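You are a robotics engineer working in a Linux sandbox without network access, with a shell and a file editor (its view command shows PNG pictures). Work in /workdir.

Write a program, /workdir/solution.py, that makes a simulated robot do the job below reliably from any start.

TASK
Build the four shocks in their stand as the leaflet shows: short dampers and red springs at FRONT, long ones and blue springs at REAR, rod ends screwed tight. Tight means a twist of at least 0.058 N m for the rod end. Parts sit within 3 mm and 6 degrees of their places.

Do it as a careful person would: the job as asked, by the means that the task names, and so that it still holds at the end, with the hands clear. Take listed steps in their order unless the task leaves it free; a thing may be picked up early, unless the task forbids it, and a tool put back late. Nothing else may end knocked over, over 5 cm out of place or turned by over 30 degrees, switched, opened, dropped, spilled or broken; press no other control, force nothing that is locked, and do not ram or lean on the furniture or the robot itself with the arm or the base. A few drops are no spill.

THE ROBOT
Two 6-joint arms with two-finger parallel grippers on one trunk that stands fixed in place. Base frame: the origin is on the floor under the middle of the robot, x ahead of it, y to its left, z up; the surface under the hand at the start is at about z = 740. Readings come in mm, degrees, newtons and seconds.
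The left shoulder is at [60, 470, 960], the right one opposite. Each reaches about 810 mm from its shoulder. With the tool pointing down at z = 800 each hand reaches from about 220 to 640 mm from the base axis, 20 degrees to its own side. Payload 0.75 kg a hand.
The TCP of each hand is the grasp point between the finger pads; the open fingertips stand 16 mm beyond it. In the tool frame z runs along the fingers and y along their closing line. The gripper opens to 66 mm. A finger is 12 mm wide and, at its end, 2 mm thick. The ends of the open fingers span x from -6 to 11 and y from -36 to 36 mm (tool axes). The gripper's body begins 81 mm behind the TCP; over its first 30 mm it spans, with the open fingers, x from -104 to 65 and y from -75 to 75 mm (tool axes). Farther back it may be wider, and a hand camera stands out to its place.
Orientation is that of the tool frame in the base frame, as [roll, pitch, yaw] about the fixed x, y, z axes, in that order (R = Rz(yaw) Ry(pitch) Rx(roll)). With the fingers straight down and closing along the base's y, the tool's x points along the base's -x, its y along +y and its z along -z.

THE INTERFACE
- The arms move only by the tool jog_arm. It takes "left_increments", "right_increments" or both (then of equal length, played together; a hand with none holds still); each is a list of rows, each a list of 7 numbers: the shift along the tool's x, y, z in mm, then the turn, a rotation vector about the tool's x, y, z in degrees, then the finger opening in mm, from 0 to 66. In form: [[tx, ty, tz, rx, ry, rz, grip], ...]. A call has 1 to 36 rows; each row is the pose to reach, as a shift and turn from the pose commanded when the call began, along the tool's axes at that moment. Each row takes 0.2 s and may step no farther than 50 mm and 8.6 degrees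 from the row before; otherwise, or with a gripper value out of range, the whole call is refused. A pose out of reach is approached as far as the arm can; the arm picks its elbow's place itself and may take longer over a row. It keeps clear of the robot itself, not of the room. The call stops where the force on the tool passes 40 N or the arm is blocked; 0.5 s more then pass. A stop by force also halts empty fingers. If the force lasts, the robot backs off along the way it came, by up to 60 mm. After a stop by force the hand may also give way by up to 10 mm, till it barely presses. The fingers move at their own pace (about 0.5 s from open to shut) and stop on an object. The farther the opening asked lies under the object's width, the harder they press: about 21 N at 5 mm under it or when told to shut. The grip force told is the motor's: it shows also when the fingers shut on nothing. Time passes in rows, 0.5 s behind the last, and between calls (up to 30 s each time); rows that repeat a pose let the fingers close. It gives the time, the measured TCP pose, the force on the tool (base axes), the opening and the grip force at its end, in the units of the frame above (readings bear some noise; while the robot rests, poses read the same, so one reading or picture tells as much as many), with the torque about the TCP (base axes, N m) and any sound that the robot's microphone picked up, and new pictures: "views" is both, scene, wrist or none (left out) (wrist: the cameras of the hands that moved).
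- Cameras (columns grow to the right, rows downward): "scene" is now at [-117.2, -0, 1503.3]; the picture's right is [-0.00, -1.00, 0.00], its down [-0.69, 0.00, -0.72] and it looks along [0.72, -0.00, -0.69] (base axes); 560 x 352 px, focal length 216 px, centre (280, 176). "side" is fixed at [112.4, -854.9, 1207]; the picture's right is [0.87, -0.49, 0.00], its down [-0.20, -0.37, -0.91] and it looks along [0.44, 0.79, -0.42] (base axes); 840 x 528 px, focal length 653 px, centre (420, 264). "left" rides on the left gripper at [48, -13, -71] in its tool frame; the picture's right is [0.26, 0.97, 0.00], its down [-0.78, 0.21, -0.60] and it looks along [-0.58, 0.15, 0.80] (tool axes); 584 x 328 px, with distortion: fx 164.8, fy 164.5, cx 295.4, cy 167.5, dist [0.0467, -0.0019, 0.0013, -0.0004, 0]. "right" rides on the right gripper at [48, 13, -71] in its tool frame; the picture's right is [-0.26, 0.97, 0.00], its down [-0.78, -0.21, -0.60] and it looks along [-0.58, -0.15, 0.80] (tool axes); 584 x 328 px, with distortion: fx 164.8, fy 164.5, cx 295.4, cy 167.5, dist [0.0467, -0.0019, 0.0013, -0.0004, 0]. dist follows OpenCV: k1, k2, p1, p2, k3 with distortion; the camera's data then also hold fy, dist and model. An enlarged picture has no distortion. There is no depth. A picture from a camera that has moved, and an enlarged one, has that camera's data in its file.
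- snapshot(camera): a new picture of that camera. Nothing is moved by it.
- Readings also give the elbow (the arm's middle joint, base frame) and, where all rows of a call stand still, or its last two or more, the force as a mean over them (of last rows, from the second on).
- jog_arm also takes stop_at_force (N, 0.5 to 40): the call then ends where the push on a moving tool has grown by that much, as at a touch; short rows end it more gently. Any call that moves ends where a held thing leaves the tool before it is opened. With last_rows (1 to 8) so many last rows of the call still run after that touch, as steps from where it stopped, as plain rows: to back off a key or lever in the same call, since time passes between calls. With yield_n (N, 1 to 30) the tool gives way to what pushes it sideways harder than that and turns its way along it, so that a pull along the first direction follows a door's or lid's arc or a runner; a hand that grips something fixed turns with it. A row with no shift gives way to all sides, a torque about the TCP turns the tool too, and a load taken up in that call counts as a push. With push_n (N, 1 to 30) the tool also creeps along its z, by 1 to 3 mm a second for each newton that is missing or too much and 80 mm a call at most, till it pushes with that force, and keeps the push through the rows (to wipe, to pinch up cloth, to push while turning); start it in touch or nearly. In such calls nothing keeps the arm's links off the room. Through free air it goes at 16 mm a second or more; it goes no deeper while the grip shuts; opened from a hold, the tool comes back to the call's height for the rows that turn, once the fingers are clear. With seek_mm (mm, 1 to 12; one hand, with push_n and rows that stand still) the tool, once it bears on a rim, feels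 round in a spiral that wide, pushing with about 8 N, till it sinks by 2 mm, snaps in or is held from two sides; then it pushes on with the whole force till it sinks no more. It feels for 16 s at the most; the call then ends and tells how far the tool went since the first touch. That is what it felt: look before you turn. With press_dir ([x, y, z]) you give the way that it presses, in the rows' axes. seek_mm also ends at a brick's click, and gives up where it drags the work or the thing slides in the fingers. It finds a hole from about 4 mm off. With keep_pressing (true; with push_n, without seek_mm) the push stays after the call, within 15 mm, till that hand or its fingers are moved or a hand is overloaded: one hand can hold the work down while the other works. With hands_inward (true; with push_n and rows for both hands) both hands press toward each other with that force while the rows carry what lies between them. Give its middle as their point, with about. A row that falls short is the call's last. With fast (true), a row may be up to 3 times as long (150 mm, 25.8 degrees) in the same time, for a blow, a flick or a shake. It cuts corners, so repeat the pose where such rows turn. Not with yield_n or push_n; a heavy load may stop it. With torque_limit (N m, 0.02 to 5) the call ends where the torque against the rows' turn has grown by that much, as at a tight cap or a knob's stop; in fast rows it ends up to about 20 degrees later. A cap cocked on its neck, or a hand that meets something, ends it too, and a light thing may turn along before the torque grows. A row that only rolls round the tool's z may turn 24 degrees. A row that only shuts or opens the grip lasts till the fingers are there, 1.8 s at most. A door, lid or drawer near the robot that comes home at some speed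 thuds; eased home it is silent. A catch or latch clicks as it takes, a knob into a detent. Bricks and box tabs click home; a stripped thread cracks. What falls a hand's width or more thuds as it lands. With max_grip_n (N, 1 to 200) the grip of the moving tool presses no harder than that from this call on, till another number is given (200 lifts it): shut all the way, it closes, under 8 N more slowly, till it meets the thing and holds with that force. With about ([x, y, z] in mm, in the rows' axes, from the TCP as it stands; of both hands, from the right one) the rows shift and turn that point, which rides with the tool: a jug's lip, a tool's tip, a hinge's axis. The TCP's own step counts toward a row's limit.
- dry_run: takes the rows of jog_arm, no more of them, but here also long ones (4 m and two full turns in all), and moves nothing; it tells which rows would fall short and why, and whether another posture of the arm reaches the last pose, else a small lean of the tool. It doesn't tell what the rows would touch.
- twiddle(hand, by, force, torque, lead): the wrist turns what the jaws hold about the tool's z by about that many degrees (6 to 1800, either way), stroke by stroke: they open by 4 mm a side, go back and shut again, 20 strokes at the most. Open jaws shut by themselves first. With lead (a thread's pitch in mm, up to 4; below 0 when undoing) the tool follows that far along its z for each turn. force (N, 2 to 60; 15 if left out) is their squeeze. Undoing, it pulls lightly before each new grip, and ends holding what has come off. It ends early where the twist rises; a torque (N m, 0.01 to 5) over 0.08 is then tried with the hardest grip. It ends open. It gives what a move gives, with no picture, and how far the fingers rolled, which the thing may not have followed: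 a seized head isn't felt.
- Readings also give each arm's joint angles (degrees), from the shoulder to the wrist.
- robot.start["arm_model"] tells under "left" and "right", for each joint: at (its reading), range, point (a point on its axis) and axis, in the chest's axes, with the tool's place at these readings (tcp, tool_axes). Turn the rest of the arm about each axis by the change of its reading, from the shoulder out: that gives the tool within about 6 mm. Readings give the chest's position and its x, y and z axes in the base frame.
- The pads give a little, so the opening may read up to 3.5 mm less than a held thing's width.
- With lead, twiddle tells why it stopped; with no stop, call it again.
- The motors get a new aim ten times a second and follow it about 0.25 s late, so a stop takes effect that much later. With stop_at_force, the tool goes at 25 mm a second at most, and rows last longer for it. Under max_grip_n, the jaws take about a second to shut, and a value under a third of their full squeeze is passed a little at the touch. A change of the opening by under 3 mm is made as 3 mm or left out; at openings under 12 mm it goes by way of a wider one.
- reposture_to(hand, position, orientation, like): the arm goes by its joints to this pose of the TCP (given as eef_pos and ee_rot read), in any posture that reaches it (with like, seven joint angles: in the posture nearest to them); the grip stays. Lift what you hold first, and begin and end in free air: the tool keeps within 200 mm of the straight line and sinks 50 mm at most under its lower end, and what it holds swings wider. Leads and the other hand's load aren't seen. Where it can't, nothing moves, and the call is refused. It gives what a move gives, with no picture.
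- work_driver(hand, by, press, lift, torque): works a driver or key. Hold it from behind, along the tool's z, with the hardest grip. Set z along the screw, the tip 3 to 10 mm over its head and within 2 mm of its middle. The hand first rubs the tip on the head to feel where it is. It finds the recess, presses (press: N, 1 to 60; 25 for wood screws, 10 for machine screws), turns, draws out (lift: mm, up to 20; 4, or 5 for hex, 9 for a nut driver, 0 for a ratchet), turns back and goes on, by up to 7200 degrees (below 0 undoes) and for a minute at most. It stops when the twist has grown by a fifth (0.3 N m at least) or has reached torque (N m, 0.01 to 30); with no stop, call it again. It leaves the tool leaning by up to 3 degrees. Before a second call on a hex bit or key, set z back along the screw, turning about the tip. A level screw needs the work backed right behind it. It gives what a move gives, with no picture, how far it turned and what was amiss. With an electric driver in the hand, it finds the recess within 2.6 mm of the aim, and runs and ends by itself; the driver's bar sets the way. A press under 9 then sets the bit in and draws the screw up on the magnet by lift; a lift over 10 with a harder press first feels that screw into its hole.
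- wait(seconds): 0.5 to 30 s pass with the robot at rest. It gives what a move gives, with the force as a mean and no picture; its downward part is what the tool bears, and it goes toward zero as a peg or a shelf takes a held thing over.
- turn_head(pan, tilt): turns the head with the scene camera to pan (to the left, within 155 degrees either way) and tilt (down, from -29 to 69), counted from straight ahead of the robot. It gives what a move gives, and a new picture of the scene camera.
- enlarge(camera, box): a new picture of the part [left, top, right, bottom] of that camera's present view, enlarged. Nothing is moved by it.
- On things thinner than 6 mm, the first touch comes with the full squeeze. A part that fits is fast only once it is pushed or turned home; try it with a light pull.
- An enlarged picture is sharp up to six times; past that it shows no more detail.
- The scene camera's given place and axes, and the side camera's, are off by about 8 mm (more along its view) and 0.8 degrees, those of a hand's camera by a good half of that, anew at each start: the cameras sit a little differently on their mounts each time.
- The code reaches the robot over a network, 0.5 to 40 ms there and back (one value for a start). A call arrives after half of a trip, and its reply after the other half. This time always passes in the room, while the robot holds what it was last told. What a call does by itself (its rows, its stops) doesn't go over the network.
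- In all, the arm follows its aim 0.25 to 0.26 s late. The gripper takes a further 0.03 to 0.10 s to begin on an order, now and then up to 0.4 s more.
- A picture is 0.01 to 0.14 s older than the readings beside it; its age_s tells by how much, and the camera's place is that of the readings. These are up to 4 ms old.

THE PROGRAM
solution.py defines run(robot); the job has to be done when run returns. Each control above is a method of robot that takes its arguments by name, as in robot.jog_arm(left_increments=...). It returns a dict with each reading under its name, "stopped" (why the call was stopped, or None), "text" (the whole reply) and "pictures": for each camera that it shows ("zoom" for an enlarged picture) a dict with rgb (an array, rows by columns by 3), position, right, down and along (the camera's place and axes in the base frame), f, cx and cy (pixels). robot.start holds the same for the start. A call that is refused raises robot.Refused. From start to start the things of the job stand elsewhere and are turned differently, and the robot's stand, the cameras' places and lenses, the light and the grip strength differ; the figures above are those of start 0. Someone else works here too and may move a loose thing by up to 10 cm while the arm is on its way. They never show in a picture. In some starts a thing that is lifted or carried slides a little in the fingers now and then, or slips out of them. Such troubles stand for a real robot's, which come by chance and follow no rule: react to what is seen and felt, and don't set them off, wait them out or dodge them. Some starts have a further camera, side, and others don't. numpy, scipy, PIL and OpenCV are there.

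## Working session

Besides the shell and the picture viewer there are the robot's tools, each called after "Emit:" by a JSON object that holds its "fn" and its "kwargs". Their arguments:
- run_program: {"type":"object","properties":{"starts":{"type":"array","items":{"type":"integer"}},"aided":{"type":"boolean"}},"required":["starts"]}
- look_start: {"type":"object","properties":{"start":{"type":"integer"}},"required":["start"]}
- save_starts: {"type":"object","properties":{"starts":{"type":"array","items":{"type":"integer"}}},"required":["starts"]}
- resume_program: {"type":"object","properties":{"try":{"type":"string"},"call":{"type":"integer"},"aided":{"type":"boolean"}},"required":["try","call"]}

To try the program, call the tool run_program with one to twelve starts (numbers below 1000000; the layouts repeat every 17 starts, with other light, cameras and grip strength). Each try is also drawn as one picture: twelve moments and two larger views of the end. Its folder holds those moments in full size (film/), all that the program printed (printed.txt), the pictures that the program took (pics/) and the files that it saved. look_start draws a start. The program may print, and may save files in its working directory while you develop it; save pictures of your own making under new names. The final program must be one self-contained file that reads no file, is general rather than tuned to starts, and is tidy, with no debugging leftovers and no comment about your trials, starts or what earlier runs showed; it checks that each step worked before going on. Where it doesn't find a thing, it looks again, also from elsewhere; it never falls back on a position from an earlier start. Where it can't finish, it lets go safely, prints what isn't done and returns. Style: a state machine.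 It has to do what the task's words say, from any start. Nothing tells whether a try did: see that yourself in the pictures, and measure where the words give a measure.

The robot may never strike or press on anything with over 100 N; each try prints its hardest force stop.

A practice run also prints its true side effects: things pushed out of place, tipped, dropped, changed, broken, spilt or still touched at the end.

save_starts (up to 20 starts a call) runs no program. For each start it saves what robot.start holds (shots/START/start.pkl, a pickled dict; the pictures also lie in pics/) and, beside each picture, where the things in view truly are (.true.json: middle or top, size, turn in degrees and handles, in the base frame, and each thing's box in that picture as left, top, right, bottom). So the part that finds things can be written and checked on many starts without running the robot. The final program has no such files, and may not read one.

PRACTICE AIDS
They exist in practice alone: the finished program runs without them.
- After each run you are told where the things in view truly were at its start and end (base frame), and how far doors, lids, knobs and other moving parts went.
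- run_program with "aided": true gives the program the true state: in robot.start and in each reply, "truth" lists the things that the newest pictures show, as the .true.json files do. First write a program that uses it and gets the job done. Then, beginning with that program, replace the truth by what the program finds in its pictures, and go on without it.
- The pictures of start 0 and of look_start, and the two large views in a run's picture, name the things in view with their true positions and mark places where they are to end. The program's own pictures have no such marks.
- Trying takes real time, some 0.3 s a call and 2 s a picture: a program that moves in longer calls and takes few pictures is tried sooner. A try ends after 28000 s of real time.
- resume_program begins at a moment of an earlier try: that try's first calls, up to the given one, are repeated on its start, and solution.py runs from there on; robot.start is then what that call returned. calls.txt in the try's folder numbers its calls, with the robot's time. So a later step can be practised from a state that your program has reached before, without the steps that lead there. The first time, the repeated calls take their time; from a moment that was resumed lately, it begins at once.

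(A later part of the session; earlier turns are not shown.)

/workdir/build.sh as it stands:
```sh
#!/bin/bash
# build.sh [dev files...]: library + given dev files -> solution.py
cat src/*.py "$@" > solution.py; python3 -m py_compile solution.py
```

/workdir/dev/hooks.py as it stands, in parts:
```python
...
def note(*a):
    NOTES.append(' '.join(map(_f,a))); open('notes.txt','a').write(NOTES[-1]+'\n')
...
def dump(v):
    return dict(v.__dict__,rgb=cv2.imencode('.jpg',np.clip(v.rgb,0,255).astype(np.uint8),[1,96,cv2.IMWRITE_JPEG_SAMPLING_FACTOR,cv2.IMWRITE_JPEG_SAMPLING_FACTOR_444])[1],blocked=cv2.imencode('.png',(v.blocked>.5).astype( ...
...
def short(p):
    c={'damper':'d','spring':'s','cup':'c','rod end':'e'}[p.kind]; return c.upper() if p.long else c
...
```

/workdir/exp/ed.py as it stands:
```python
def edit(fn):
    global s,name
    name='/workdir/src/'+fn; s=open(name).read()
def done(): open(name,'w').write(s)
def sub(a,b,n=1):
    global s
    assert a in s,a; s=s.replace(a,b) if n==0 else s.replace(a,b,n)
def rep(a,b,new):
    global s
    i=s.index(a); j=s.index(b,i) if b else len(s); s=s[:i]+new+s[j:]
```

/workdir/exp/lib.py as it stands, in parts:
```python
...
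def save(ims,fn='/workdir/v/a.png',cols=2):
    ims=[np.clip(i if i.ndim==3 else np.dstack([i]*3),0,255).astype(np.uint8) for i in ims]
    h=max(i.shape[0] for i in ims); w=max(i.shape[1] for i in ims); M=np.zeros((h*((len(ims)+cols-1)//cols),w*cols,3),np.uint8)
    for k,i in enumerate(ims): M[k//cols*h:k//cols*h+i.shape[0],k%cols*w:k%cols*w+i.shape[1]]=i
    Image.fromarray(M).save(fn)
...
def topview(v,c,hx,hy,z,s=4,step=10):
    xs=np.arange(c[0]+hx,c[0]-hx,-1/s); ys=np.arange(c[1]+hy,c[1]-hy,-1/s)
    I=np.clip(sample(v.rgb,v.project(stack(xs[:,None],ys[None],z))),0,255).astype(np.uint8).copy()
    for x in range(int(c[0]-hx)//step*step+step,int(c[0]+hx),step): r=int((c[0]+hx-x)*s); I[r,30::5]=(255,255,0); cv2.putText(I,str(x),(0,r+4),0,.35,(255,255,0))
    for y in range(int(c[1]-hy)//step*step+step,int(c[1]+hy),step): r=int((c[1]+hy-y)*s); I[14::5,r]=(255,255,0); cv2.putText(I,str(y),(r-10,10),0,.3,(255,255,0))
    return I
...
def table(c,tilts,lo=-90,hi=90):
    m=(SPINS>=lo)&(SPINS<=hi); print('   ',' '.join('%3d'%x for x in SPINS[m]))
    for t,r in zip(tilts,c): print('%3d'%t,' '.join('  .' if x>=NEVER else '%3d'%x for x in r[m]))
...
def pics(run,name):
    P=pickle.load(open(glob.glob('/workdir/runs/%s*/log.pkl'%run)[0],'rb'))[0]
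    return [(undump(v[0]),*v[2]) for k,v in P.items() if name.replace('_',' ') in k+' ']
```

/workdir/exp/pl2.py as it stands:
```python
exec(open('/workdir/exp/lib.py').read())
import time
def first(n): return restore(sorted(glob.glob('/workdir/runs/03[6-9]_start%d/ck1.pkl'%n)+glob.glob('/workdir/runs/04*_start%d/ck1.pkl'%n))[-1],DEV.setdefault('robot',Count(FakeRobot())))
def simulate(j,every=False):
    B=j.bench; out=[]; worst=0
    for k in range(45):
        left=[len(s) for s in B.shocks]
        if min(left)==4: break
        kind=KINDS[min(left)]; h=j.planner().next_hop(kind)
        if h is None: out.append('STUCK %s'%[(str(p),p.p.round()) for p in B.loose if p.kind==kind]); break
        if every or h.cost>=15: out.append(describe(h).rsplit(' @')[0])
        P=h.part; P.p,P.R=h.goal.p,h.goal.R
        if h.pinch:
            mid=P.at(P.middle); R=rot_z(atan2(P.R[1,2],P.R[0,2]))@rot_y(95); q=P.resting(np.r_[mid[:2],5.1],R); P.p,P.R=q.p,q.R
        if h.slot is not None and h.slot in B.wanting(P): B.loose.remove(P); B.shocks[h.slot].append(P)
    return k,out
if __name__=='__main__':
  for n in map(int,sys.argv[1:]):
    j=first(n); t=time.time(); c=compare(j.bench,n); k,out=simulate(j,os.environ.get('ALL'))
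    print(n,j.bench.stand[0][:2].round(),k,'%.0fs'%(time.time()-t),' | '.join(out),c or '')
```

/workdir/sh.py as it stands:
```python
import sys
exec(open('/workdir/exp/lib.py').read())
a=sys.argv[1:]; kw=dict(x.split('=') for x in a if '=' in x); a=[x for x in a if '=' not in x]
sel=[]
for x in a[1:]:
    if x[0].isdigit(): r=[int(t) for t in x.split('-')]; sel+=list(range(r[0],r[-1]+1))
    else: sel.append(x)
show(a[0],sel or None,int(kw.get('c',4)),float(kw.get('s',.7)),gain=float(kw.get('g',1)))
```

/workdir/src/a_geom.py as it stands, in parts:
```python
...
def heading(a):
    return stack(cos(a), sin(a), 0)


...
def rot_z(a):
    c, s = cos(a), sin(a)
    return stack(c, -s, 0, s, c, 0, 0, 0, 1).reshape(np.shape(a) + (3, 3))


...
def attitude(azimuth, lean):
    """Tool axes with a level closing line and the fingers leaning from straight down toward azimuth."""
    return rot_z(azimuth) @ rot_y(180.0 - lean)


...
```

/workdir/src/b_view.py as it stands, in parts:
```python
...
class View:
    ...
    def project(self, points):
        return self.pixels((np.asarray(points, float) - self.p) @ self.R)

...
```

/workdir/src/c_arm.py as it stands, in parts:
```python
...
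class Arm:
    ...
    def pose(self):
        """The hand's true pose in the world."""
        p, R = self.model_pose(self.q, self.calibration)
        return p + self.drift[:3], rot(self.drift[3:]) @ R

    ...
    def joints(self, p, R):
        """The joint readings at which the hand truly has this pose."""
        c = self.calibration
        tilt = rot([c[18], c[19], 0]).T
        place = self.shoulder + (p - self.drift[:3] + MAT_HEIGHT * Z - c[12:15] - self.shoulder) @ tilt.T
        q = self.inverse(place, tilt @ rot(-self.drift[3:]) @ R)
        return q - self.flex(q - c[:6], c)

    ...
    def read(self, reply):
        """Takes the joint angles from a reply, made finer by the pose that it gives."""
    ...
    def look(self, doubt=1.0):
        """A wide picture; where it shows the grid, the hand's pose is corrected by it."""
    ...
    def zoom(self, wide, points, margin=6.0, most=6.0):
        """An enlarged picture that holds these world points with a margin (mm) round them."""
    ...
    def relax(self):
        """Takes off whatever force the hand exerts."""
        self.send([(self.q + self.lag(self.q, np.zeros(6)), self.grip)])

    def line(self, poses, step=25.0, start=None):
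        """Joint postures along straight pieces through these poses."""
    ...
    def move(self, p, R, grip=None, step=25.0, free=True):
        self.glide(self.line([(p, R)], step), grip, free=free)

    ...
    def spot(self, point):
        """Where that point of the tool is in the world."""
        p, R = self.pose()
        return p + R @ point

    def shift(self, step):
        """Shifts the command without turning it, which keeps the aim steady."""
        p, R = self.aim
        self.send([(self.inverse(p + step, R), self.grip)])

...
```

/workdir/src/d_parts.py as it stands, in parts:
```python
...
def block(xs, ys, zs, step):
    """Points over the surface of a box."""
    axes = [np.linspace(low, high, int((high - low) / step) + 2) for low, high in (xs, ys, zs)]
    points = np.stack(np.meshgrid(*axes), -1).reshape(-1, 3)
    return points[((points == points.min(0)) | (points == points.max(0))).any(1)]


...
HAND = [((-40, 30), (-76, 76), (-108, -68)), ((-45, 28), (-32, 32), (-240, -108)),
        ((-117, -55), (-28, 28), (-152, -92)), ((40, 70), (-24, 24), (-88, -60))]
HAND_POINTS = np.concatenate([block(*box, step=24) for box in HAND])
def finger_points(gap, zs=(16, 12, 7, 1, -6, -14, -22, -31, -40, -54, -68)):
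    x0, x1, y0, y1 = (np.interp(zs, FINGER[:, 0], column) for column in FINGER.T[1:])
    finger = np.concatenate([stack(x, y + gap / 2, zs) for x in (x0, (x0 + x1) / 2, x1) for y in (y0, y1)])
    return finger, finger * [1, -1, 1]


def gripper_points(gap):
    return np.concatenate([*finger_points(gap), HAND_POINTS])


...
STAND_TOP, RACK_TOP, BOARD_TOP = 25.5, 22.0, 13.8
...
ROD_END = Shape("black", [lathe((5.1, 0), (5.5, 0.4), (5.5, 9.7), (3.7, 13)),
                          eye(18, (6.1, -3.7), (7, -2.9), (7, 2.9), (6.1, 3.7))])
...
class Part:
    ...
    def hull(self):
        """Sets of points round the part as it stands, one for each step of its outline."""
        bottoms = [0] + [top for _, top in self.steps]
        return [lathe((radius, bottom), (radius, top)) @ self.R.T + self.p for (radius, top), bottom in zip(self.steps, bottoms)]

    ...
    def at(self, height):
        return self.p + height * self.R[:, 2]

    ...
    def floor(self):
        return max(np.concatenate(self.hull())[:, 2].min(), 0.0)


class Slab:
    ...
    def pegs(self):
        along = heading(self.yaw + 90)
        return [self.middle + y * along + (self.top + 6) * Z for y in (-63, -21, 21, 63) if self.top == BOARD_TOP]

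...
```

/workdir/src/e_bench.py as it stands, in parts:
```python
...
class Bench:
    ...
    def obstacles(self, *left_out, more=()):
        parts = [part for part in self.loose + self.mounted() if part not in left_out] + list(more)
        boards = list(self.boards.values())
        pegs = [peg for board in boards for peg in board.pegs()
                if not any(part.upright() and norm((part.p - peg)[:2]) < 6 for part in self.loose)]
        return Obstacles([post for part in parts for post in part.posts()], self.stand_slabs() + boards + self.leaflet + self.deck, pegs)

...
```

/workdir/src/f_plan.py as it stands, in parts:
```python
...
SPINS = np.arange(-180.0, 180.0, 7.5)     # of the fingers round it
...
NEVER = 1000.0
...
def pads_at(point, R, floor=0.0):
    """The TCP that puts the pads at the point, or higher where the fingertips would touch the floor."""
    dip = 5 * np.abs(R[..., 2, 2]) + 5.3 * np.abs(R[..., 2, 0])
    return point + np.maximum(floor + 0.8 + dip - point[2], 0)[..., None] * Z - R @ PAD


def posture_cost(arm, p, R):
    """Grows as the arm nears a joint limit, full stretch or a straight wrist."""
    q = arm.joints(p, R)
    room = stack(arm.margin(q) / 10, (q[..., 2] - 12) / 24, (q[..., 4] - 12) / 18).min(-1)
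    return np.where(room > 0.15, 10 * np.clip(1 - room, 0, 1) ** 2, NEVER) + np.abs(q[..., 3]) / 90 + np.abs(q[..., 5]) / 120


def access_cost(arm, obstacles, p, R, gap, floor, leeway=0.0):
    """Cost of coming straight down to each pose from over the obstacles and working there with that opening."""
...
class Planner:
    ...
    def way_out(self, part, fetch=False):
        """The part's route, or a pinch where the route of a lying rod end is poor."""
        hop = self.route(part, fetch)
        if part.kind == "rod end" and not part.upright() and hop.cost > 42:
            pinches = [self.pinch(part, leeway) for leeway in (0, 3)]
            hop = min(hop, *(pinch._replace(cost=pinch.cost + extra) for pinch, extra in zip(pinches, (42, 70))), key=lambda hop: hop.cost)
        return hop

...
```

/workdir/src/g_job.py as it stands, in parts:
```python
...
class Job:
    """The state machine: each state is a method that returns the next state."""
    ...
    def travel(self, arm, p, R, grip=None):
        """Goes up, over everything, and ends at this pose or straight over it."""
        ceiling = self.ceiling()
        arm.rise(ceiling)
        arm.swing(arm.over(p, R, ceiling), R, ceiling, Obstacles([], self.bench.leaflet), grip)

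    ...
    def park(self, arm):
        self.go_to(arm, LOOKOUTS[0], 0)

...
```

```bash
cd /workdir && cat > exp/st6.py <<'E'
__name__='x'; exec(open('/workdir/exp/pl2.py').read())
j=first(6); B=j.bench
for p in list(B.loose):
    if p.kind=='rod end': print(p.p,p.R[:,2],p.R[:,0])
part=[p for p in B.loose if p.kind=='rod end' and p.p[0]>705][0]
B.loose=[part]
b=B.boards[BOARD_TOP]; print(b.middle,b.yaw,b.half,np.array(b.pegs()))
A=j.arms[0]; ob=B.obstacles(part); tl=np.arange(20,80,5.); tools=attitude(SPINS,tl[:,None]); fl=part.floor(); print('floor',fl)
for w in (12.5,4,19):
    p=pads_at(part.at(w),tools,fl)
    print(w); table(posture_cost(A,p,tools),tl,-45,90)
    table(access_cost(A,ob,p,tools,34,fl,3),tl,-45,90)
E
python3 exp/st6.py; python3 - <<'E'
exec(open('/workdir/exp/lib.py').read())
P=pics('037_start6','pano')
ims=[topview(v[0],(700,-230),70,90,16,s=3.5,step=20) for v in P[:4:2]]
save(ims)
E
```

```text
[ 580.83 -176.19    5.81] [-0.39  0.92 -0.09] [ 0.03 -0.08 -1.  ]
[ 565.95 -346.39    5.79] [ 0.72 -0.69 -0.09] [-0.06  0.06 -1.  ]
[ 692.74 -247.8    13.79] [-0.  0.  1.] [ 0.02  1.   -0.  ]
[ 713.45 -190.72   20.16] [-0.09 -0.99 -0.09] [ 0.01  0.09 -1.  ]
[ 705.71 -231.02    0.  ] -38.290164947509766 [23.77 85.32] [[ 666.67 -280.47   19.8 ]
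 [ 692.7  -247.5    19.8 ]
 [ 718.72 -214.54   19.8 ]
 [ 744.75 -181.57   19.8 ]]
floor 11.007194385502984
12.5
    -45 -37 -30 -22 -15  -7   0   7  15  22  30  37  45  52  60  67  75  82  90
 20   .   .   .   .   .   .   .   .   .   .   .   .   .   .   .   .   .   .   .
 25   .   .   .   .   .   .   .   .   .   .   .   .   .   .   .   .   .   .   .
 30   .   .   .   .   .   .   .   .   .   .   .   .   .   .   .   .   .   .   .
 35   .   .   .   .   .   .   .   .   .   .   .   .   .   .   .   .   .   .   .
 40   .   .   .   .   .   .   .   4   3   2   3   5   .   .   .   .   .   .   .
 45   .   .   .   .   .   .   4   2   2   3   2   2   5   .   .   .   .   .   .
 50   .   .   .   .   .   7   3   3   .   .   .   3   4   .   .   .   .   .   .
 55   .   .   .   .   .   7   3   6   .   .   .   5   3   8   .   .   .   .   .
 60   .   .   .   .   .   7   4   5   .   .   .   4   4   8   .   .   .   .   .
 65   .   .   .   .   .   9   5   3   6   .   5   3   5   .   .   .   .   .   .
 70   .   .   .   .   .   .   7   5   4   .   4   5   7   .   .   .   .   .   .
 75   .   .   .   .   .   .   .   7   6   .   6   7   .   .   .   .   .   .   .
    -45 -37 -30 -22 -15  -7   0   7  15  22  30  37  45  52  60  67  75  82  90
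 20   .   .   .   .   .   .   .   .   .   .   .   .   .   .   .   .   .   .   .
 25   .   .   .   .   .   .   .   .   .   .   .   .   .   .   .   .   .   .   .
 30   .   .   .   .   .   .   .   .   .   .   .   .   .   .   .   .   .   .   .
 35   .   .   .   .   .   .   .   .   .   .   .   .   .   .   .   .   .   .   .
 40   .   .   .   .   .   .   .   .   .   .   .   .   .   .   .   .   .   .   .
 45   .   .   .   .   .   .   .   .   .   .   .   .   .   .   .   .   .   .   .
 50   .   .   .   .   .   .   .   .   .   .   .   .   .   .   .   .   .   .   .
 55   .   .   .   .   .   .   .   .   .   .   .   .   .   .   .   .   .   .   .
 60   .   .   .   .   .   .   .   .   .   .   .   .   .   .   .   .   .   .   .
 65   .   .   .   .   .   .   .   .   .   .   .   .   .   .   .   .   .   .   .
 70   .   .   .   .   .   .   .   .   .   .   .   .   .   .   .   .   .   .   .
 75   .   .   .   .   .   .   .   .   .   .   .   .   .   .   .   .   .   .   .
4
    -45 -37 -30 -22 -15  -7   0   7  15  22  30  37  45  52  60  67  75  82  90
 20   .   .   .   .   .   .   .   .   .   .   .   .   .   .   .   .   .   .   .
 25   .   .   .   .   .   .   .   .   .   .   .   .   .   .   .   .   .   .   .
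 30   .   .   .   .   .   .   .   .   .   .   .   .   .   .   .   .   .   .   .
 35   .   .   .   .   .   .   .   .   .   .   .   .   .   .   .   .   .   .   .
 40   .   .   .   .   .   .   .   6   4   3   4   6   .   .   .   .   .   .   .
 45   .   .   .   .   .   .   6   3   2   2   2   3   6   .   .   .   .   .   .
 50   .   .   .   .   .   .   4   3   7   .   7   3   4   .   .   .   .   .   .
 55   .   .   .   .   .   .   4   5   .   .   .   5   4   .   .   .   .   .   .
 60   .   .   .   .   .   .   4   5   .   .   .   5   5   .   .   .   .   .   .
 65   .   .   .   .   .   .   6   4   6   .   6   4   6   .   .   .   .   .   .
 70   .   .   .   .   .   .   8   5   5   .   5   5   8   .   .   .   .   .   .
 75   .   .   .   .   .   .   .   8   6   .   7   8   .   .   .   .   .   .   .
    -45 -37 -30 -22 -15  -7   0   7  15  22  30  37  45  52  60  67  75  82  90
 20   .   .   .   .   .   .   .   .   .   .   .   .   .   .   .   .   .   .   .
 25   .   .   .   .   .   .   .   .   .   .   .   .   .   .   .   .   .   .   .
 30   .   .   .   .   .   .   .   .   .   .   .   .   .   .   .   .   .   .   .
 35   .   .   .   .   .   .   .   .   .   .   .   .   .   .   .   .   .   .   .
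 40   .   .   .   .   .   .   .   .   .   .   .   .   .   .   .   .   .   .   .
 45   .   .   .   .   .   .   .   .   .   .   .   .   .   .   .   .   .   .   .
 50   .   .   .   .   .   .   .   .   .   .   .   .   .   .   .   .   .   .   .
 55   .   .   .   .   .   .   .   .   .   .   .   .   .   .   .   .   .   .   .
 60   .   .   .   .   .   .   .   .   .   .   .   .   .   .   .   .   .   .   .
 65   .   .   .   .   .   .   .   .   .   .   .   .   .   .   .   .   .   .   .
 70   .   .   .   .   .   .   .   .   .   .   .   .   .   .   .   .   .   .   .
 75   .   .   .   .   .   .   .   .   .   .   .   .   .   .   .   .   .   .   .
19
    -45 -37 -30 -22 -15  -7   0   7  15  22  30  37  45  52  60  67  75  82  90
 20   .   .   .   .   .   .   .   .   .   .   .   .   .   .   .   .   .   .   .
 25   .   .   .   .   .   .   .   .   .   .   .   .   .   .   .   .   .   .   .
 30   .   .   .   .   .   .   .   .   .   .   .   .   .   .   .   .   .   .   .
 35   .   .   .   .   .   .   .   .   6   5   7   .   .   .   .   .   .   .   .
 40   .   .   .   .   .   .   6   3   2   1   2   4   7   .   .   .   .   .   .
 45   .   .   .   .   .   7   3   1   2   3   2   2   4   .   .   .   .   .   .
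 50   .   .   .   .   .   6   2   4   .   .   .   3   3   7   .   .   .   .   .
 55   .   .   .   .   .   5   2   6   .   .   .   5   3   7   .   .   .   .   .
 60   .   .   .   .   .   6   3   5   .   .   9   4   4   7   .   .   .   .   .
 65   .   .   .   .   .   7   4   3   6   .   5   3   5   .   .   .   .   .   .
 70   .   .   .   .   .   .   6   4   4   .   4   5   7   .   .   .   .   .   .
 75   .   .   .   .   .   .   9   6   5   .   6   7   .   .   .   .   .   .   .
    -45 -37 -30 -22 -15  -7   0   7  15  22  30  37  45  52  60  67  75  82  90
 20   .   .   .   .   .   .   .   .   .   .   .   .   .   .   .   .   .   .   .
 25   .   .   .   .   .   .   .   .   .   .   .   .   .   .   .   .   .   .   .
 30   .   .   .   .   .   .   .   .   .   .   .   .   .   .   .   .   .   .   .
 35   .   .   .   .   .   .   .   .   .   .   .   .   .   .   .   .   .   .   .
 40   .   .   .   .   .   .   .   .   .   .   .   .   .   .   .   .   .   .   .
 45   .   .   .   .   .   .   .   .   .   .   .   .   .   .   .   .   .   .   .
 50   .   .   .   .   .   .   .   .   .   .   .   .   .   .   .   .   .   .   .
 55   .   .   .   .   .   .   .   .   .   .   .   .   .   .   .   .   .   .   .
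 60   .   .   .   .   .   .   .   .   .   .   .   .   .   .   .   .   .   .   .
 65   .   .   .   .   .   .   .   .   .   .   .   .   .   .   .   .   .   .   .
 70   .   .   .   .   .   .   .   .   .   .   .   .   .   .   .   .   .   .   .
 75   .   .   .   .   .   .   .   .   .   .   .   .   .   .   .   .   .   .   .
```

View /workdir/v/a.png

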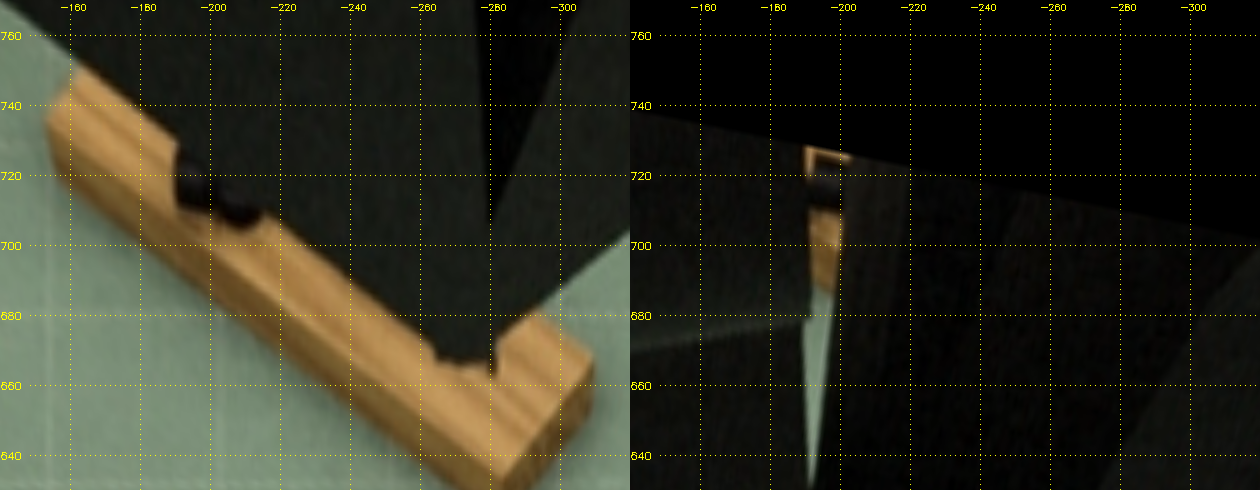

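```bash
cd /workdir && cat > exp/st11.py <<'E'
__name__='x'; exec(open('/workdir/exp/pl2.py').read())
j=first(11); B=j.bench
print([(short(p),p.p.round()) for p in B.loose]); print(B.stand[0],B.leaflet[0].middle,B.leaflet[0].yaw)
part=[p for p in B.loose if p.kind=='cup' and abs(p.p[0]-607)<10][0]
ob=B.obstacles(part); fl=0
for A in j.arms:
  print(A.side,A.limits[1])
  for sg in (1,-1):
    tl=sg*np.arange(35,66,2.5); az=np.arange(-80,81,4.)+180*(sg<0); tools=attitude(az,tl[:,None])
    p=pads_at(part.at(9.2),tools,fl); q=A.joints(p,tools); pc=posture_cost(A,p,tools)
    hand=gripper_points(36); h=(tools[...,2,:]@hand.T+p[...,2:]+np.where(hand[:,2]>-10,7,-1)).min(-1)
    room=ob.room(p.reshape(-1,3),tools.reshape(-1,3,3),36).reshape(pc.shape)
    m=(pc<NEVER).any(0); print('    ',' '.join('%7d'%a for a in az[m]))
    for t,r,c,hh in zip(tl,room,pc,h):
        if (c<NEVER).any(): print('%4d'%t,' '.join('      .' if y>=NEVER else '%3d/%3d'%(x,z) for x,y,z in zip(r[m],c[m],hh[m])))
E
python3 exp/st11.py; grep -h TROUBLE runs/03[4-7]_*/notes.txt | cut -c1-70 | sort | uniq -c | sort -rn
```

```text
[('d', array([614., 229.,   7.])), ('D', array([599., 184.,   7.])), ('c', array([607.,  -5.,   0.])), ('e', array([ 468., -314.,   14.])), ('c', array([ 581., -151.,    0.])), ('e', array([ 476., -355.,   14.])), ('c', array([ 552., -263.,    0.])), ('c', array([ 356., -156.,   -0.])), ('e', array([ 460., -273.,   14.])), ('S', array([362.,  68.,  -0.])), ('s', array([457., 287.,  -1.])), ('S', array([432., 200.,  -0.])), ('s', array([398., 123.,  -1.])), ('e', array([ 556., -228.,    6.])), ('D', array([628., 275.,   7.]))]
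[505.34 -49.8   25.76] [812.12  28.39   0.  ] 5.0
right [-92.78  81.22]
          20      24      28      32      36      40      44      48      52      56      60
  42       .       .       .       .  -9/  8  -9/  8  -7/  8       .       .       .       .
  45       .       . -13/  8 -13/  8 -13/  8 -11/  8  -8/  8  -4/  8  -3/  8       .       .
  47       . -17/  6 -17/  6 -16/  6 -14/  6 -11/  6  -8/  6  -8/  6  -6/  6  -1/  6       .
  50       . -19/  2 -18/  2       .       .       .       .       .  -6/  2  -4/  2  -1/  2
  52 -20/ -1 -19/ -1 -18/ -1       .       .       .       .       .       .  -7/ -1  -1/ -1
  55 -20/ -6 -22/ -6       .       .       .       .       .       .       .  -7/ -6  -1/ -6
  57 -20/-10 -22/-10       .       .       .       .       .       .       .  -7/-10  -1/-10
  60 -21/-14 -22/-14 -22/-14       .       .       .       .       .       .  -7/-14  -1/-14
  62 -22/-18 -21/-18 -22/-18       .       .       .       .       . -13/-18  -7/-18  -4/-18
  65       . -21/-22 -21/-22 -22/-22 -21/-22       . -22/-22 -17/-22 -12/-22  -7/-22       .
         200     204     208     212     216     224     228     232     236     240
 -42       .       .       .  -7/  3 -13/  3 -17/  3 -19/  3 -20/  3       .       .
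 -45       .       . -12/ -3 -13/ -3 -14/ -3 -18/ -3 -19/ -3 -20/ -3 -16/ -3       .
 -47       .  -5/-10 -12/-10 -18/-10 -19/-10       . -19/-10 -21/-10 -21/-10       .
 -50       . -10/-17 -12/-17       .       .       .       . -21/-17 -22/-17 -22/-17
 -52 -12/-24 -15/-24 -15/-24       .       .       .       .       . -22/-24 -22/-24
 -55 -13/-30 -18/-30       .       .       .       .       .       . -22/-30 -21/-30
 -57 -13/-37 -18/-37       .       .       .       .       .       . -22/-37 -22/-37
 -60 -14/-43 -19/-43 -21/-43       .       .       .       .       . -21/-43 -22/-43
 -62       . -19/-50 -20/-50 -22/-50       .       .       . -21/-50 -20/-50 -22/-50
 -65       . -21/-56 -20/-56 -22/-56 -21/-56 -21/-56 -22/-56 -21/-56 -21/-56       .
left [-92.77  81.23]
         -44
  65 -17/-22
     
     27 TROUBLE place the cup does not show between the fingers
     24 TROUBLE recover 66.1 is not a number from 0 to 66
     23 TROUBLE carry the right arm was held up: it fell short
     18 TROUBLE place the right arm was held up: it fell short
     13 TROUBLE place the cup does not go home
     11 TROUBLE place the rod end does not go home
     11 TROUBLE place the cup has slid too far in the fingers
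      9 TROUBLE lay_down the right arm was held up: it fell short
      7 TROUBLE pick the fingers did not close on the long damper
      3 TROUBLE screw the rod end is not between the fingers
      3 TROUBLE pick the rod end is not where it was
      3 TROUBLE pick the long damper is not where it was
      2 TROUBLE place the rod end does not show between the fingers
      2 TROUBLE pick the left arm was held up: it fell short
      2 TROUBLE pick the fingers did not close on the rod end
      2 TROUBLE pick the cup is not where it was
      2 TROUBLE pick something is in the way of the rod end
      1 TROUBLE place the rod end has slid too far in the fingers
      1 TROUBLE pick something is in the way of the long damper
      1 TROUBLE pick something is in the way of the cup
      1 TROUBLE lay_down the right arm was held up: stopped in row 2 (right ha
      1 TROUBLE lay_down the right arm was held up: stopped in row 1 (right ha
      1 TROUBLE lay_down the left arm was held up: it fell short
      1 TROUBLE carry the right arm was held up: stopped in row 22 (right hand
      1 TROUBLE carry the left arm was held up: stopped in row 8 (left hand): 
      1 TROUBLE calibrate 66.1 is not a number from 0 to 66
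```

```bash
cd /workdir && cat > dev/t15.py <<'E'

RESUME='/workdir/runs/038_start13/ck1.pkl'
def _t(self):
    A,W=self.arms; cam=block(*HAND[3],step=6)
    for lean,roll in ((60,0),(75,0),(65,30),(65,-30)):
        R=attitude(60,lean)@rot_z(roll); low=(cam@R[2]).min(); spot=np.array([440,-30,0.])
        self.travel(A,spot+(8-low)*Z,R,0); A.move(spot+(10-low)*Z,R); A.look(); out=[]
        if roll==0 and lean==60:
            for az,d,z in ((-30,190,150),(-90,190,150)):
                c=A.spot(np.array([50,0,-70.])); self.travel(W,np.r_[c[:2],z]-d*heading(az),attitude(az,30),66)
                v=W.zoom(W.look(),[c],45); PICS['%d cam'%len(PICS)]=(dump(v),cam@A.pose()[1].T+A.pose()[0],A.pose())
            self.park(W)
        for k in range(22):
            A.shift(-1.5*Z); p,Q=A.pose(); out.append('%.1f'%((cam@Q[2]).min()+p[2]))
        note(lean,roll,' '.join(out),'tip',(np.concatenate(finger_points(0))@Q[2]).min()+p[2],'rest',(np.concatenate([block(*b,step=8) for b in HAND[:3]])@Q[2]).min()+p[2])
        A.relax()
    return self.finish
_t.__name__='choose'; Job.choose=_t
E
./build.sh dev/hooks.py dev/t15.py; tail -3 runs/038_start13/calls.txt
```

```text
76 101.3 s enlarge
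77 101.4 s enlarge
78 101.5 s enlarge
```

Emit:
{"fn": "resume_program", "kwargs": {"try": "038_start13", "call": 78}}

```text
start 13: the program ran to its end; ended at 2901 s after 2453 calls; force stops 0; side effects: none; picture: runs/041_start13/film.png
truly, at the start (base frame, mm): short damper middle [618.0, 170.0, 801.0], turned -90.0 degrees; red spring middle [460.0, 184.0, 769.0], turned -67.0 degrees; spring cup middle [595.0, -106.0, 747.0], turned -141.0 degrees; short damper middle [602.0, 265.0, 801.0], turned -83.0 degrees; red spring middle [503.0, 386.0, 769.0], turned -2.0 degrees; spring cup middle [613.0, -50.0, 747.0], turned 101.0 degrees; long damper middle [610.0, 217.0, 809.0], turned -76.0 degrees; blue spring middle [400.0, 124.0, 777.0], turned 80.0 degrees; spring cup middle [371.0, -222.0, 747.0], turned 12.0 degrees; long damper middle [626.0, 123.0, 809.0], turned -69.0 degrees; blue spring middle [380.0, 322.0, 777.0], turned 102.0 degrees; spring cup middle [645.0, -302.0, 747.0], turned 177.0 degrees; rod end middle [527.0, -253.0, 766.0], turned -110.0 degrees; rod end middle [521.0, -295.0, 766.0], turned -100.0 degrees; rod end middle [472.0, -347.0, 747.0], turned 51.0 degrees; rod end middle [510.0, -378.0, 766.0], turned -80.0 degrees
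truly, at the end (base frame, mm): short damper middle [618.0, 170.0, 801.0], turned -90.0 degrees; red spring middle [460.0, 184.0, 769.0], turned -67.0 degrees; spring cup middle [595.0, -106.0, 747.0], turned -141.0 degrees; short damper middle [602.0, 265.0, 801.0], turned -83.0 degrees; red spring middle [503.0, 386.0, 769.0], turned -2.0 degrees; spring cup middle [613.0, -50.0, 747.0], turned 101.0 degrees; long damper middle [610.0, 217.0, 809.0], turned -76.0 degrees; blue spring middle [400.0, 124.0, 777.0], turned 80.0 degrees; spring cup middle [371.0, -222.0, 747.0], turned 12.0 degrees; long damper middle [626.0, 123.0, 809.0], turned -69.0 degrees; blue spring middle [380.0, 322.0, 777.0], turned 102.0 degrees; spring cup middle [645.0, -302.0, 747.0], turned 177.0 degrees; rod end middle [527.0, -253.0, 766.0], turned -110.0 degrees; rod end middle [521.0, -295.0, 766.0], turned -100.0 degrees; rod end middle [472.0, -347.0, 747.0], turned 51.0 degrees; rod end middle [510.0, -378.0, 766.0], turned -80.0 degrees
Not done: shock 1 from the front lacks its damper, spring, cup, rod end.
Not done: shock 2 from the front lacks its damper, spring, cup, rod end.
Not done: shock 3 from the front lacks its damper, spring, cup, rod end.
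Not done: shock 4 from the front lacks its damper, spring, cup, rod end.
hops 0 calls 2531 721 s cpu 30 ['choose the right arm was held up: it fell short', 'choose the right arm was held up: it fell short', 'choose the right arm was held up: it fell short', 'choose the right arm was held up: it fell short', 'choose the right arm was held up: it fell short', 'choose the right arm was held up: it fell short'] [] []
```

```bash
cd /workdir && head -8 runs/041_start13/notes.txt | cut -c1-250; python3 sh.py 041_start13 0 1 c=2 s=1.1
```

```text
60 0 11.1 11.2 11.5 11.3 9.8 8.3 6.3 4.9 3.3 2.1 0.8 -0.6 -2.6 -3.8 -5.5 -7.7 -8.5 -9.6 -11.2 -13.0 -14.2 -15.9 tip 0.79 rest 22.8
75 0 9.0 9.4 9.6 10.0 9.3 7.6 6.2 4.9 3.1 1.4 0.3 -1.8 -2.4 -4.2 -6.1 -7.8 -9.4 -10.4 -11.2 -11.1 -11.1 -11.1 tip 26.8 rest 29.6
65 30 8.8 9.0 9.4 9.7 9.1 8.8 6.0 5.2 3.0 2.3 0.6 -1.2 -3.1 -5.1 -5.8 -7.2 -8.6 -9.7 -12.1 -13.9 -14.2 -16.4 tip 7.7 rest -5.4
TROUBLE choose the right arm was held up: it fell short
60 0 11.7 11.9 12.0 11.8 10.6 9.1 7.5 5.4 4.2 2.7 1.0 0.0 -1.2 -2.8 -4.7 -6.7 -7.4 -8.9 -11.0 -11.6 -13.3 -15.7 tip 0.90 rest 22.9
75 0 9.8 9.8 10.1 10.4 10.4 8.2 6.7 5.1 4.6 2.9 1.1 -0.7 -2.3 -2.7 -5.4 -6.6 -7.5 -9.5 -11.4 -11.4 -11.2 -11.1 tip 26.7 rest 29.5
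65 30 10.2 10.6 11.1 11.2 10.6 8.1 6.2 4.6 3.5 1.7 0.0 -0.8 -2.7 -4.1 -5.9 -7.4 -7.7 -10.0 -11.9 -12.3 -14.4 -16.1 tip 7.8 rest -5.2
TROUBLE choose the right arm was held up: it fell short
```

View /workdir/v/a.png

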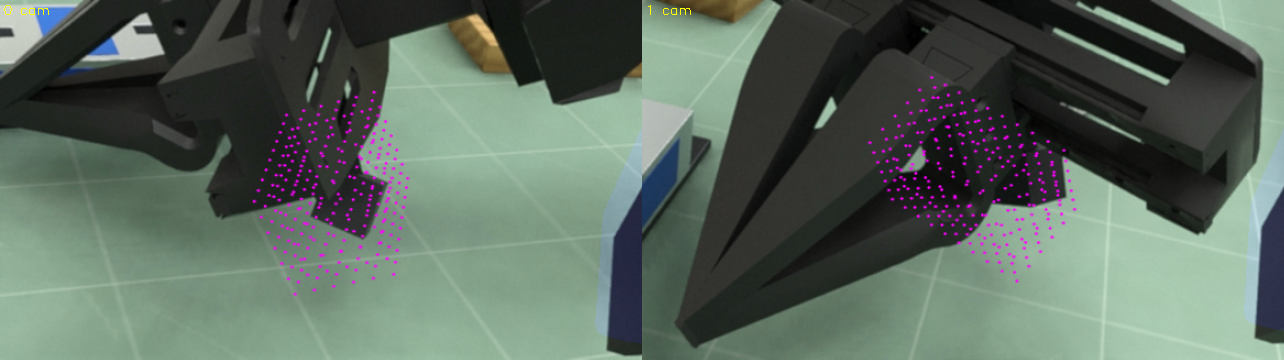

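```bash
cd /workdir && cat > dev/t15.py <<'E'

RESUME='/workdir/runs/038_start13/ck1.pkl'
def _t(self):
  try:
    A,W=self.arms
    R=attitude(200,-50); self.travel(A,np.array([440,-60,150.]),R,0); A.move(np.array([440,-60,60.]),R); A.look()
    for az,d,z,l in ((-70,150,230,30),(-20,130,250,25),(-110,150,230,30),(-70,60,300,5)):
        c=A.spot(np.array([50,0,-75.])); self.travel(W,np.r_[c[:2],z]-d*heading(az),attitude(az,l),66)
        v=W.zoom(W.look(),[c],40); PICS['%d cam'%len(PICS)]=(dump(v),None,A.pose())
    self.park(W)
  except Trouble as t: note(t)
  return None
_t.__name__='choose'; Job.choose=_t
E
./build.sh dev/hooks.py dev/t15.py
```

```text
(no output)
```

Emit:
{"fn": "resume_program", "kwargs": {"try": "038_start13", "call": 78}}

```text
start 13: the program ran to its end; ended at 136 s after 17 calls; force stops 0; side effects: none; picture: runs/042_start13/film.png
truly, at the start (base frame, mm): short damper middle [618.0, 170.0, 801.0], turned -90.0 degrees; red spring middle [460.0, 184.0, 769.0], turned -67.0 degrees; spring cup middle [595.0, -106.0, 747.0], turned -141.0 degrees; short damper middle [602.0, 265.0, 801.0], turned -83.0 degrees; red spring middle [503.0, 386.0, 769.0], turned -2.0 degrees; spring cup middle [613.0, -50.0, 747.0], turned 101.0 degrees; long damper middle [610.0, 217.0, 809.0], turned -76.0 degrees; blue spring middle [400.0, 124.0, 777.0], turned 80.0 degrees; spring cup middle [371.0, -222.0, 747.0], turned 12.0 degrees; long damper middle [626.0, 123.0, 809.0], turned -69.0 degrees; blue spring middle [380.0, 322.0, 777.0], turned 102.0 degrees; spring cup middle [645.0, -302.0, 747.0], turned 177.0 degrees; rod end middle [527.0, -253.0, 766.0], turned -110.0 degrees; rod end middle [521.0, -295.0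, 766.0], turned -100.0 degrees; rod end middle [472.0, -347.0, 747.0], turned 51.0 degrees; rod end middle [510.0, -378.0, 766.0], turned -80.0 degrees
truly, at the end (base frame, mm): short damper middle [618.0, 170.0, 801.0], turned -90.0 degrees; red spring middle [460.0, 184.0, 769.0], turned -67.0 degrees; spring cup middle [595.0, -106.0, 747.0], turned -141.0 degrees; short damper middle [602.0, 265.0, 801.0], turned -83.0 degrees; red spring middle [503.0, 386.0, 769.0], turned -2.0 degrees; spring cup middle [613.0, -50.0, 747.0], turned 101.0 degrees; long damper middle [610.0, 217.0, 809.0], turned -76.0 degrees; blue spring middle [400.0, 124.0, 777.0], turned 80.0 degrees; spring cup middle [371.0, -222.0, 747.0], turned 12.0 degrees; long damper middle [626.0, 123.0, 809.0], turned -69.0 degrees; blue spring middle [380.0, 322.0, 777.0], turned 102.0 degrees; spring cup middle [645.0, -302.0, 747.0], turned 177.0 degrees; rod end middle [527.0, -253.0, 766.0], turned -110.0 degrees; rod end middle [521.0, -295.0, 766.0], turned -100.0 degrees; rod end middle [472.0, -347.0, 747.0], turned 51.0 degrees; rod end middle [510.0, -378.0, 766.0], turned -80.0 degrees
Not done: shock 1 from the front lacks its damper, spring, cup, rod end.
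Not done: shock 2 from the front lacks its damper, spring, cup, rod end.
Not done: shock 3 from the front lacks its damper, spring, cup, rod end.
Not done: shock 4 from the front lacks its damper, spring, cup, rod end.
hops 0 calls 95 12 s cpu 1 [] [] []
```

```bash
cd /workdir && cat > exp/cam1.py <<'E'
exec(open('/workdir/exp/lib.py').read())
P=pics('042_start13','cam'); ims=[]
def edges_of(b):
    C=np.array(list(itertools.product(*b))); return [(C[i],C[j]) for i in range(8) for j in range(i) if (C[i]!=C[j]).sum()==1]
BX=eval(sys.argv[1])
for v,p,R in P:
    I=np.clip(255*(v.rgb/255)**.55,0,255).astype(np.uint8).copy()
    for b in BX:
      for a,c in edges_of(b):
        u=v.project(np.array([a,c])@R.T+p); cv2.line(I,*[tuple(np.round(x).astype(int).tolist()) for x in u],(255,0,255),1,cv2.LINE_AA)
    ims.append(I[::-1,::-1])
save(ims)
E
python3 exp/cam1.py "[((36,65),(0,30),(-92,-66))]"
```

```text
(no output)
```

View /workdir/v/a.png

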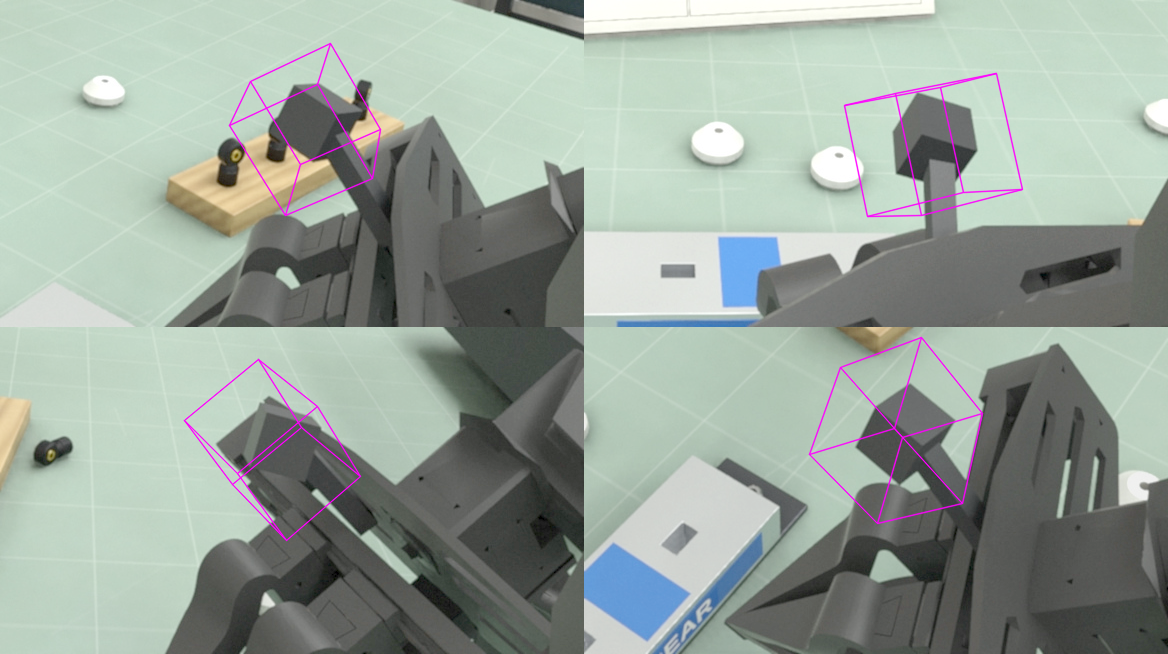

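```bash
cd /workdir && python3 - <<'E'
exec(open('/workdir/exp/ed.py').read())
edit('d_parts.py')
sub("((40, 70), (-24, 24), (-88, -60))","((36, 62), (-24, 24), (-90, -71))")
sub("""        return max(np.concatenate(self.hull())[:, 2].min(), 0.0)""","""        pieces = [piece @ self.R.T + self.p for piece in ROD_END.pieces] if self.kind == "rod end" else self.hull()
        return max(np.concatenate(pieces)[:, 2].min(), 0.0)""")
done()
edit('f_plan.py')
sub("hop.cost > 42:","hop.cost > 50:"); sub("(42, 70)","(50, 75)")
done()
E
cat > exp/st6.py <<'E'
__name__='x'; exec(open('/workdir/exp/pl2.py').read())
j=first(6); B=j.bench
part=[p for p in B.loose if p.kind=='rod end' and p.p[0]>705][0]
B.loose=[part]
A=j.arms[0]; ob=B.obstacles(part); tl=np.arange(35,70,5.); tools=attitude(SPINS,tl[:,None]); fl=part.floor(); print('floor',fl)
for w in (12.5,4):
  for op in (34,24):
    p=pads_at(part.at(w),tools,fl)
    print(w,op); table(access_cost(A,ob,p,tools,op,fl,0),tl,-15,70)
E
python3 exp/st6.py
```

```text
floor 13.835108202518036
12.5 34
    -15  -7   0   7  15  22  30  37  45  52  60  67
 35   .   .   .   .   .   .   .   .   .   .   .   .
 40   .   .   .   .   .   .   .   .   .   .   .   .
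 45   .   .   .   .   .   .   .   .   .   .   .   .
 50   .  14   .   .   .   .   .   .   .   .   .   .
 55   .  13   .   .   .   .   .   .   .   .   .   .
 60   .   .   .   .   .   .   .   .   .   .   .   .
 65   .   .   .   .   .   .   .   .   .   .   .   .
12.5 24
    -15  -7   0   7  15  22  30  37  45  52  60  67
 35   .   .   .   .   .   .   .   .   .   .   .   .
 40   .   .   .   .   .   .   .   .   .   .   .   .
 45   .   .   .   .   .   .   .   .   .   .   .   .
 50   .  14   .   .   .   .   .   .   .   .   .   .
 55   .  13   .   .   .   .   .   .   .   .   .   .
 60   .   .   .   .   .   .   .   .   .   .   .   .
 65   .   .   .   .   .   .   .   .   .   .   .   .
4 34
    -15  -7   0   7  15  22  30  37  45  52  60  67
 35   .   .   .   .   .   .   .   .   .   .   .   .
 40   .   .   .   .   .   .   .   .   .   .   .   .
 45   .   .   .   .   .   .   .   .   .   .   .   .
 50   .   .   .   .   .   .   .   .   .   .   .   .
 55   .  14   .   .   .   .   .   .   .   .   .   .
 60   .   .   .   .   .   .   .   .   .   .   .   .
 65   .   .   .   .   .   .   .   .   .   .   .   .
4 24
    -15  -7   0   7  15  22  30  37  45  52  60  67
 35   .   .   .   .   .   .   .   .   .   .   .   .
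 40   .   .   .   7   5   6  11   .   .   .   .   .
 45   .   .   7   3   3   5   9   .   .   .   .   .
 50   .   .   5   3   9   .  16   .   .   .   .   .
 55   .   9   5   6   .   .   .   .   .   .   .   .
 60   .   .   .   .   .   .   .   .   .   .   .   .
 65   .   .   .   .   .   .   .   .   .   .   .   .
```

```bash
cd /workdir && (python3 exp/pl2.py 1 2 3 6 7 > /tmp/a.txt 2>&1 & python3 exp/pl2.py 10 11 12 14 16 > /tmp/b.txt 2>&1; wait; cat /tmp/a.txt /tmp/b.txt | cut -c1-700)
```

```text
1 [505.  50.] 19 72s D(593,244) L -10/60>-7/60#3 c15 | e_(509,-218) R 131/-40>120/55(355,-70) c16 | e_(516,-306) R 87/5>45/5(355,-210)_ c28 | e_(355,-210) R 45/-40>120/55(355,-70) c15 
2 [505.  50.] 23 84s e_(628,-131) RP12 45/30>142/30(416,-214)_ c57 | e_(416,-214) R 49/55>-60/-40(355,-70) c21 | e_(613,-309) RP12 82/25>75/25(414,-138)_ c63 | e_(414,-138) R 162/-40>-60/55(355,-140) c17 
3 [555.   0.] 24 74s s(645,128) L -173/-50>172/-50(420,-70) c16 | e_(588,-197) RP12 -98/-20>60/-20(294,-143)_ c55 | D(605,295) L -76/50>-75/50#2 c20 | D(603,199) L -1/55>0/55#1 c50 | e_(294,-143) R -37/-40>-60/55(355,-140) c17 | e_(622,-438) R -113/-40>90/55(420,70) c24 | e_(627,-302) RP4 37/15>45/15(410,-150)_ c54 | e_(410,-150) R 47/0>-150/0(355,-210)_ c37 | e_(355,-210) R 30/-40>-30/55(420,-70) c24 ['rod end [ 597. -200.   19.] err [-2.  1.  1.] tilt 85/96']
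6 [505.   0.] 24 115s e_(573,-159) RP12 22/15>38/15(416,-135)_ c53 | D(586,241) L -82/40>-82/40#1 c39 | e_(416,-135) R 128/-40>120/55(355,0) c16 | e(692,-247) R -1/35>120/35(355,70) c18 | e_(579,-359) R -44/0>30/0(355,-280)_ c29 | e_(355,-280) R 30/-40>30/55(420,70) c16 | e_(711,-209) RP12 -7/50>-90/50(349,-210)_ c69 | e_(349,-210) R 2/50>105/-45(355,-140) c23 ['yaw [ 692. -248.   26.] -61']
7 [506.  50.] 21 61s e_(638,-79) RP12 45/40>150/40(416,-144)_ c57 | c(610,57) L -37/30>-7/30#0 c16 | e_(416,-144) R 56/55>-60/-40(355,-70) c22 | e_(536,-264) R -10/55>-60/-40(355,-70) c26 | e_(584,-233) R 18/5>45/5(355,-210)_ c28 | e_(355,-210) R 45/-40>-60/55(355,-140) c15 
10 [505.  50.] 22 75s c(739,-298) R 13/40>-7/40(420,0) c18 | e_(585,-330) R -46/0>30/0(355,-210)_ c28 | e_(355,-210) R 30/-40>120/55(355,-70) c16 | e_(466,-202) RP4 0/5>38/5(366,-201)_ c53 | e_(366,-201) R 37/-35>-60/60(355,-140) c16 
11 [505. -50.] 5 32s c(607,-5) R 60/50>-38/50(355,-70) c28 | D(599,183) L -92/50>-75/50#1 c42 | STUCK [] ['MISSING short damper [642. 321.  61.]']
12 [505.   0.] 21 101s e_(585,-157) R 108/30>105/30(355,-140)_ c46 | D(565,195) L -80/40>-82/40#1 c38 | e_(355,-140) R 105/-40>120/55(355,-70) c16 | e_(565,-372) R -68/-40>-60/55(355,-140) c17 | e_(575,-299) R -92/-40>105/55(355,70) c18 
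14 [505.   0.] 23 83s e_(535,-231) RP4 98/-10>45/-10(429,-129)_ c53 | D(603,175) L -11/40>-7/40#1 c38 | e_(597,-397) R -11/0>45/0(355,-280)_ c28 | e_(355,-280) R 45/-40>-60/55(355,-140) c16 | e_(429,-129) R 47/25>60/25(355,70)_ c36 | e_(355,70) L 60/-40>60/55(355,140) c17 
16 [505.   0.] 21 61s e_(594,-84) RP12 -112/-30>45/-30(350,-205)_ c55 | D(552,183) L -94/40>-82/40#1 c39 | e_(350,-205) R 133/-35>120/60(355,-70) c16 | e_(607,-367) R 36/5>30/5(355,-280)_ c32 | e_(355,-280) R 30/-40>-60/55(355,-140) c20 
```

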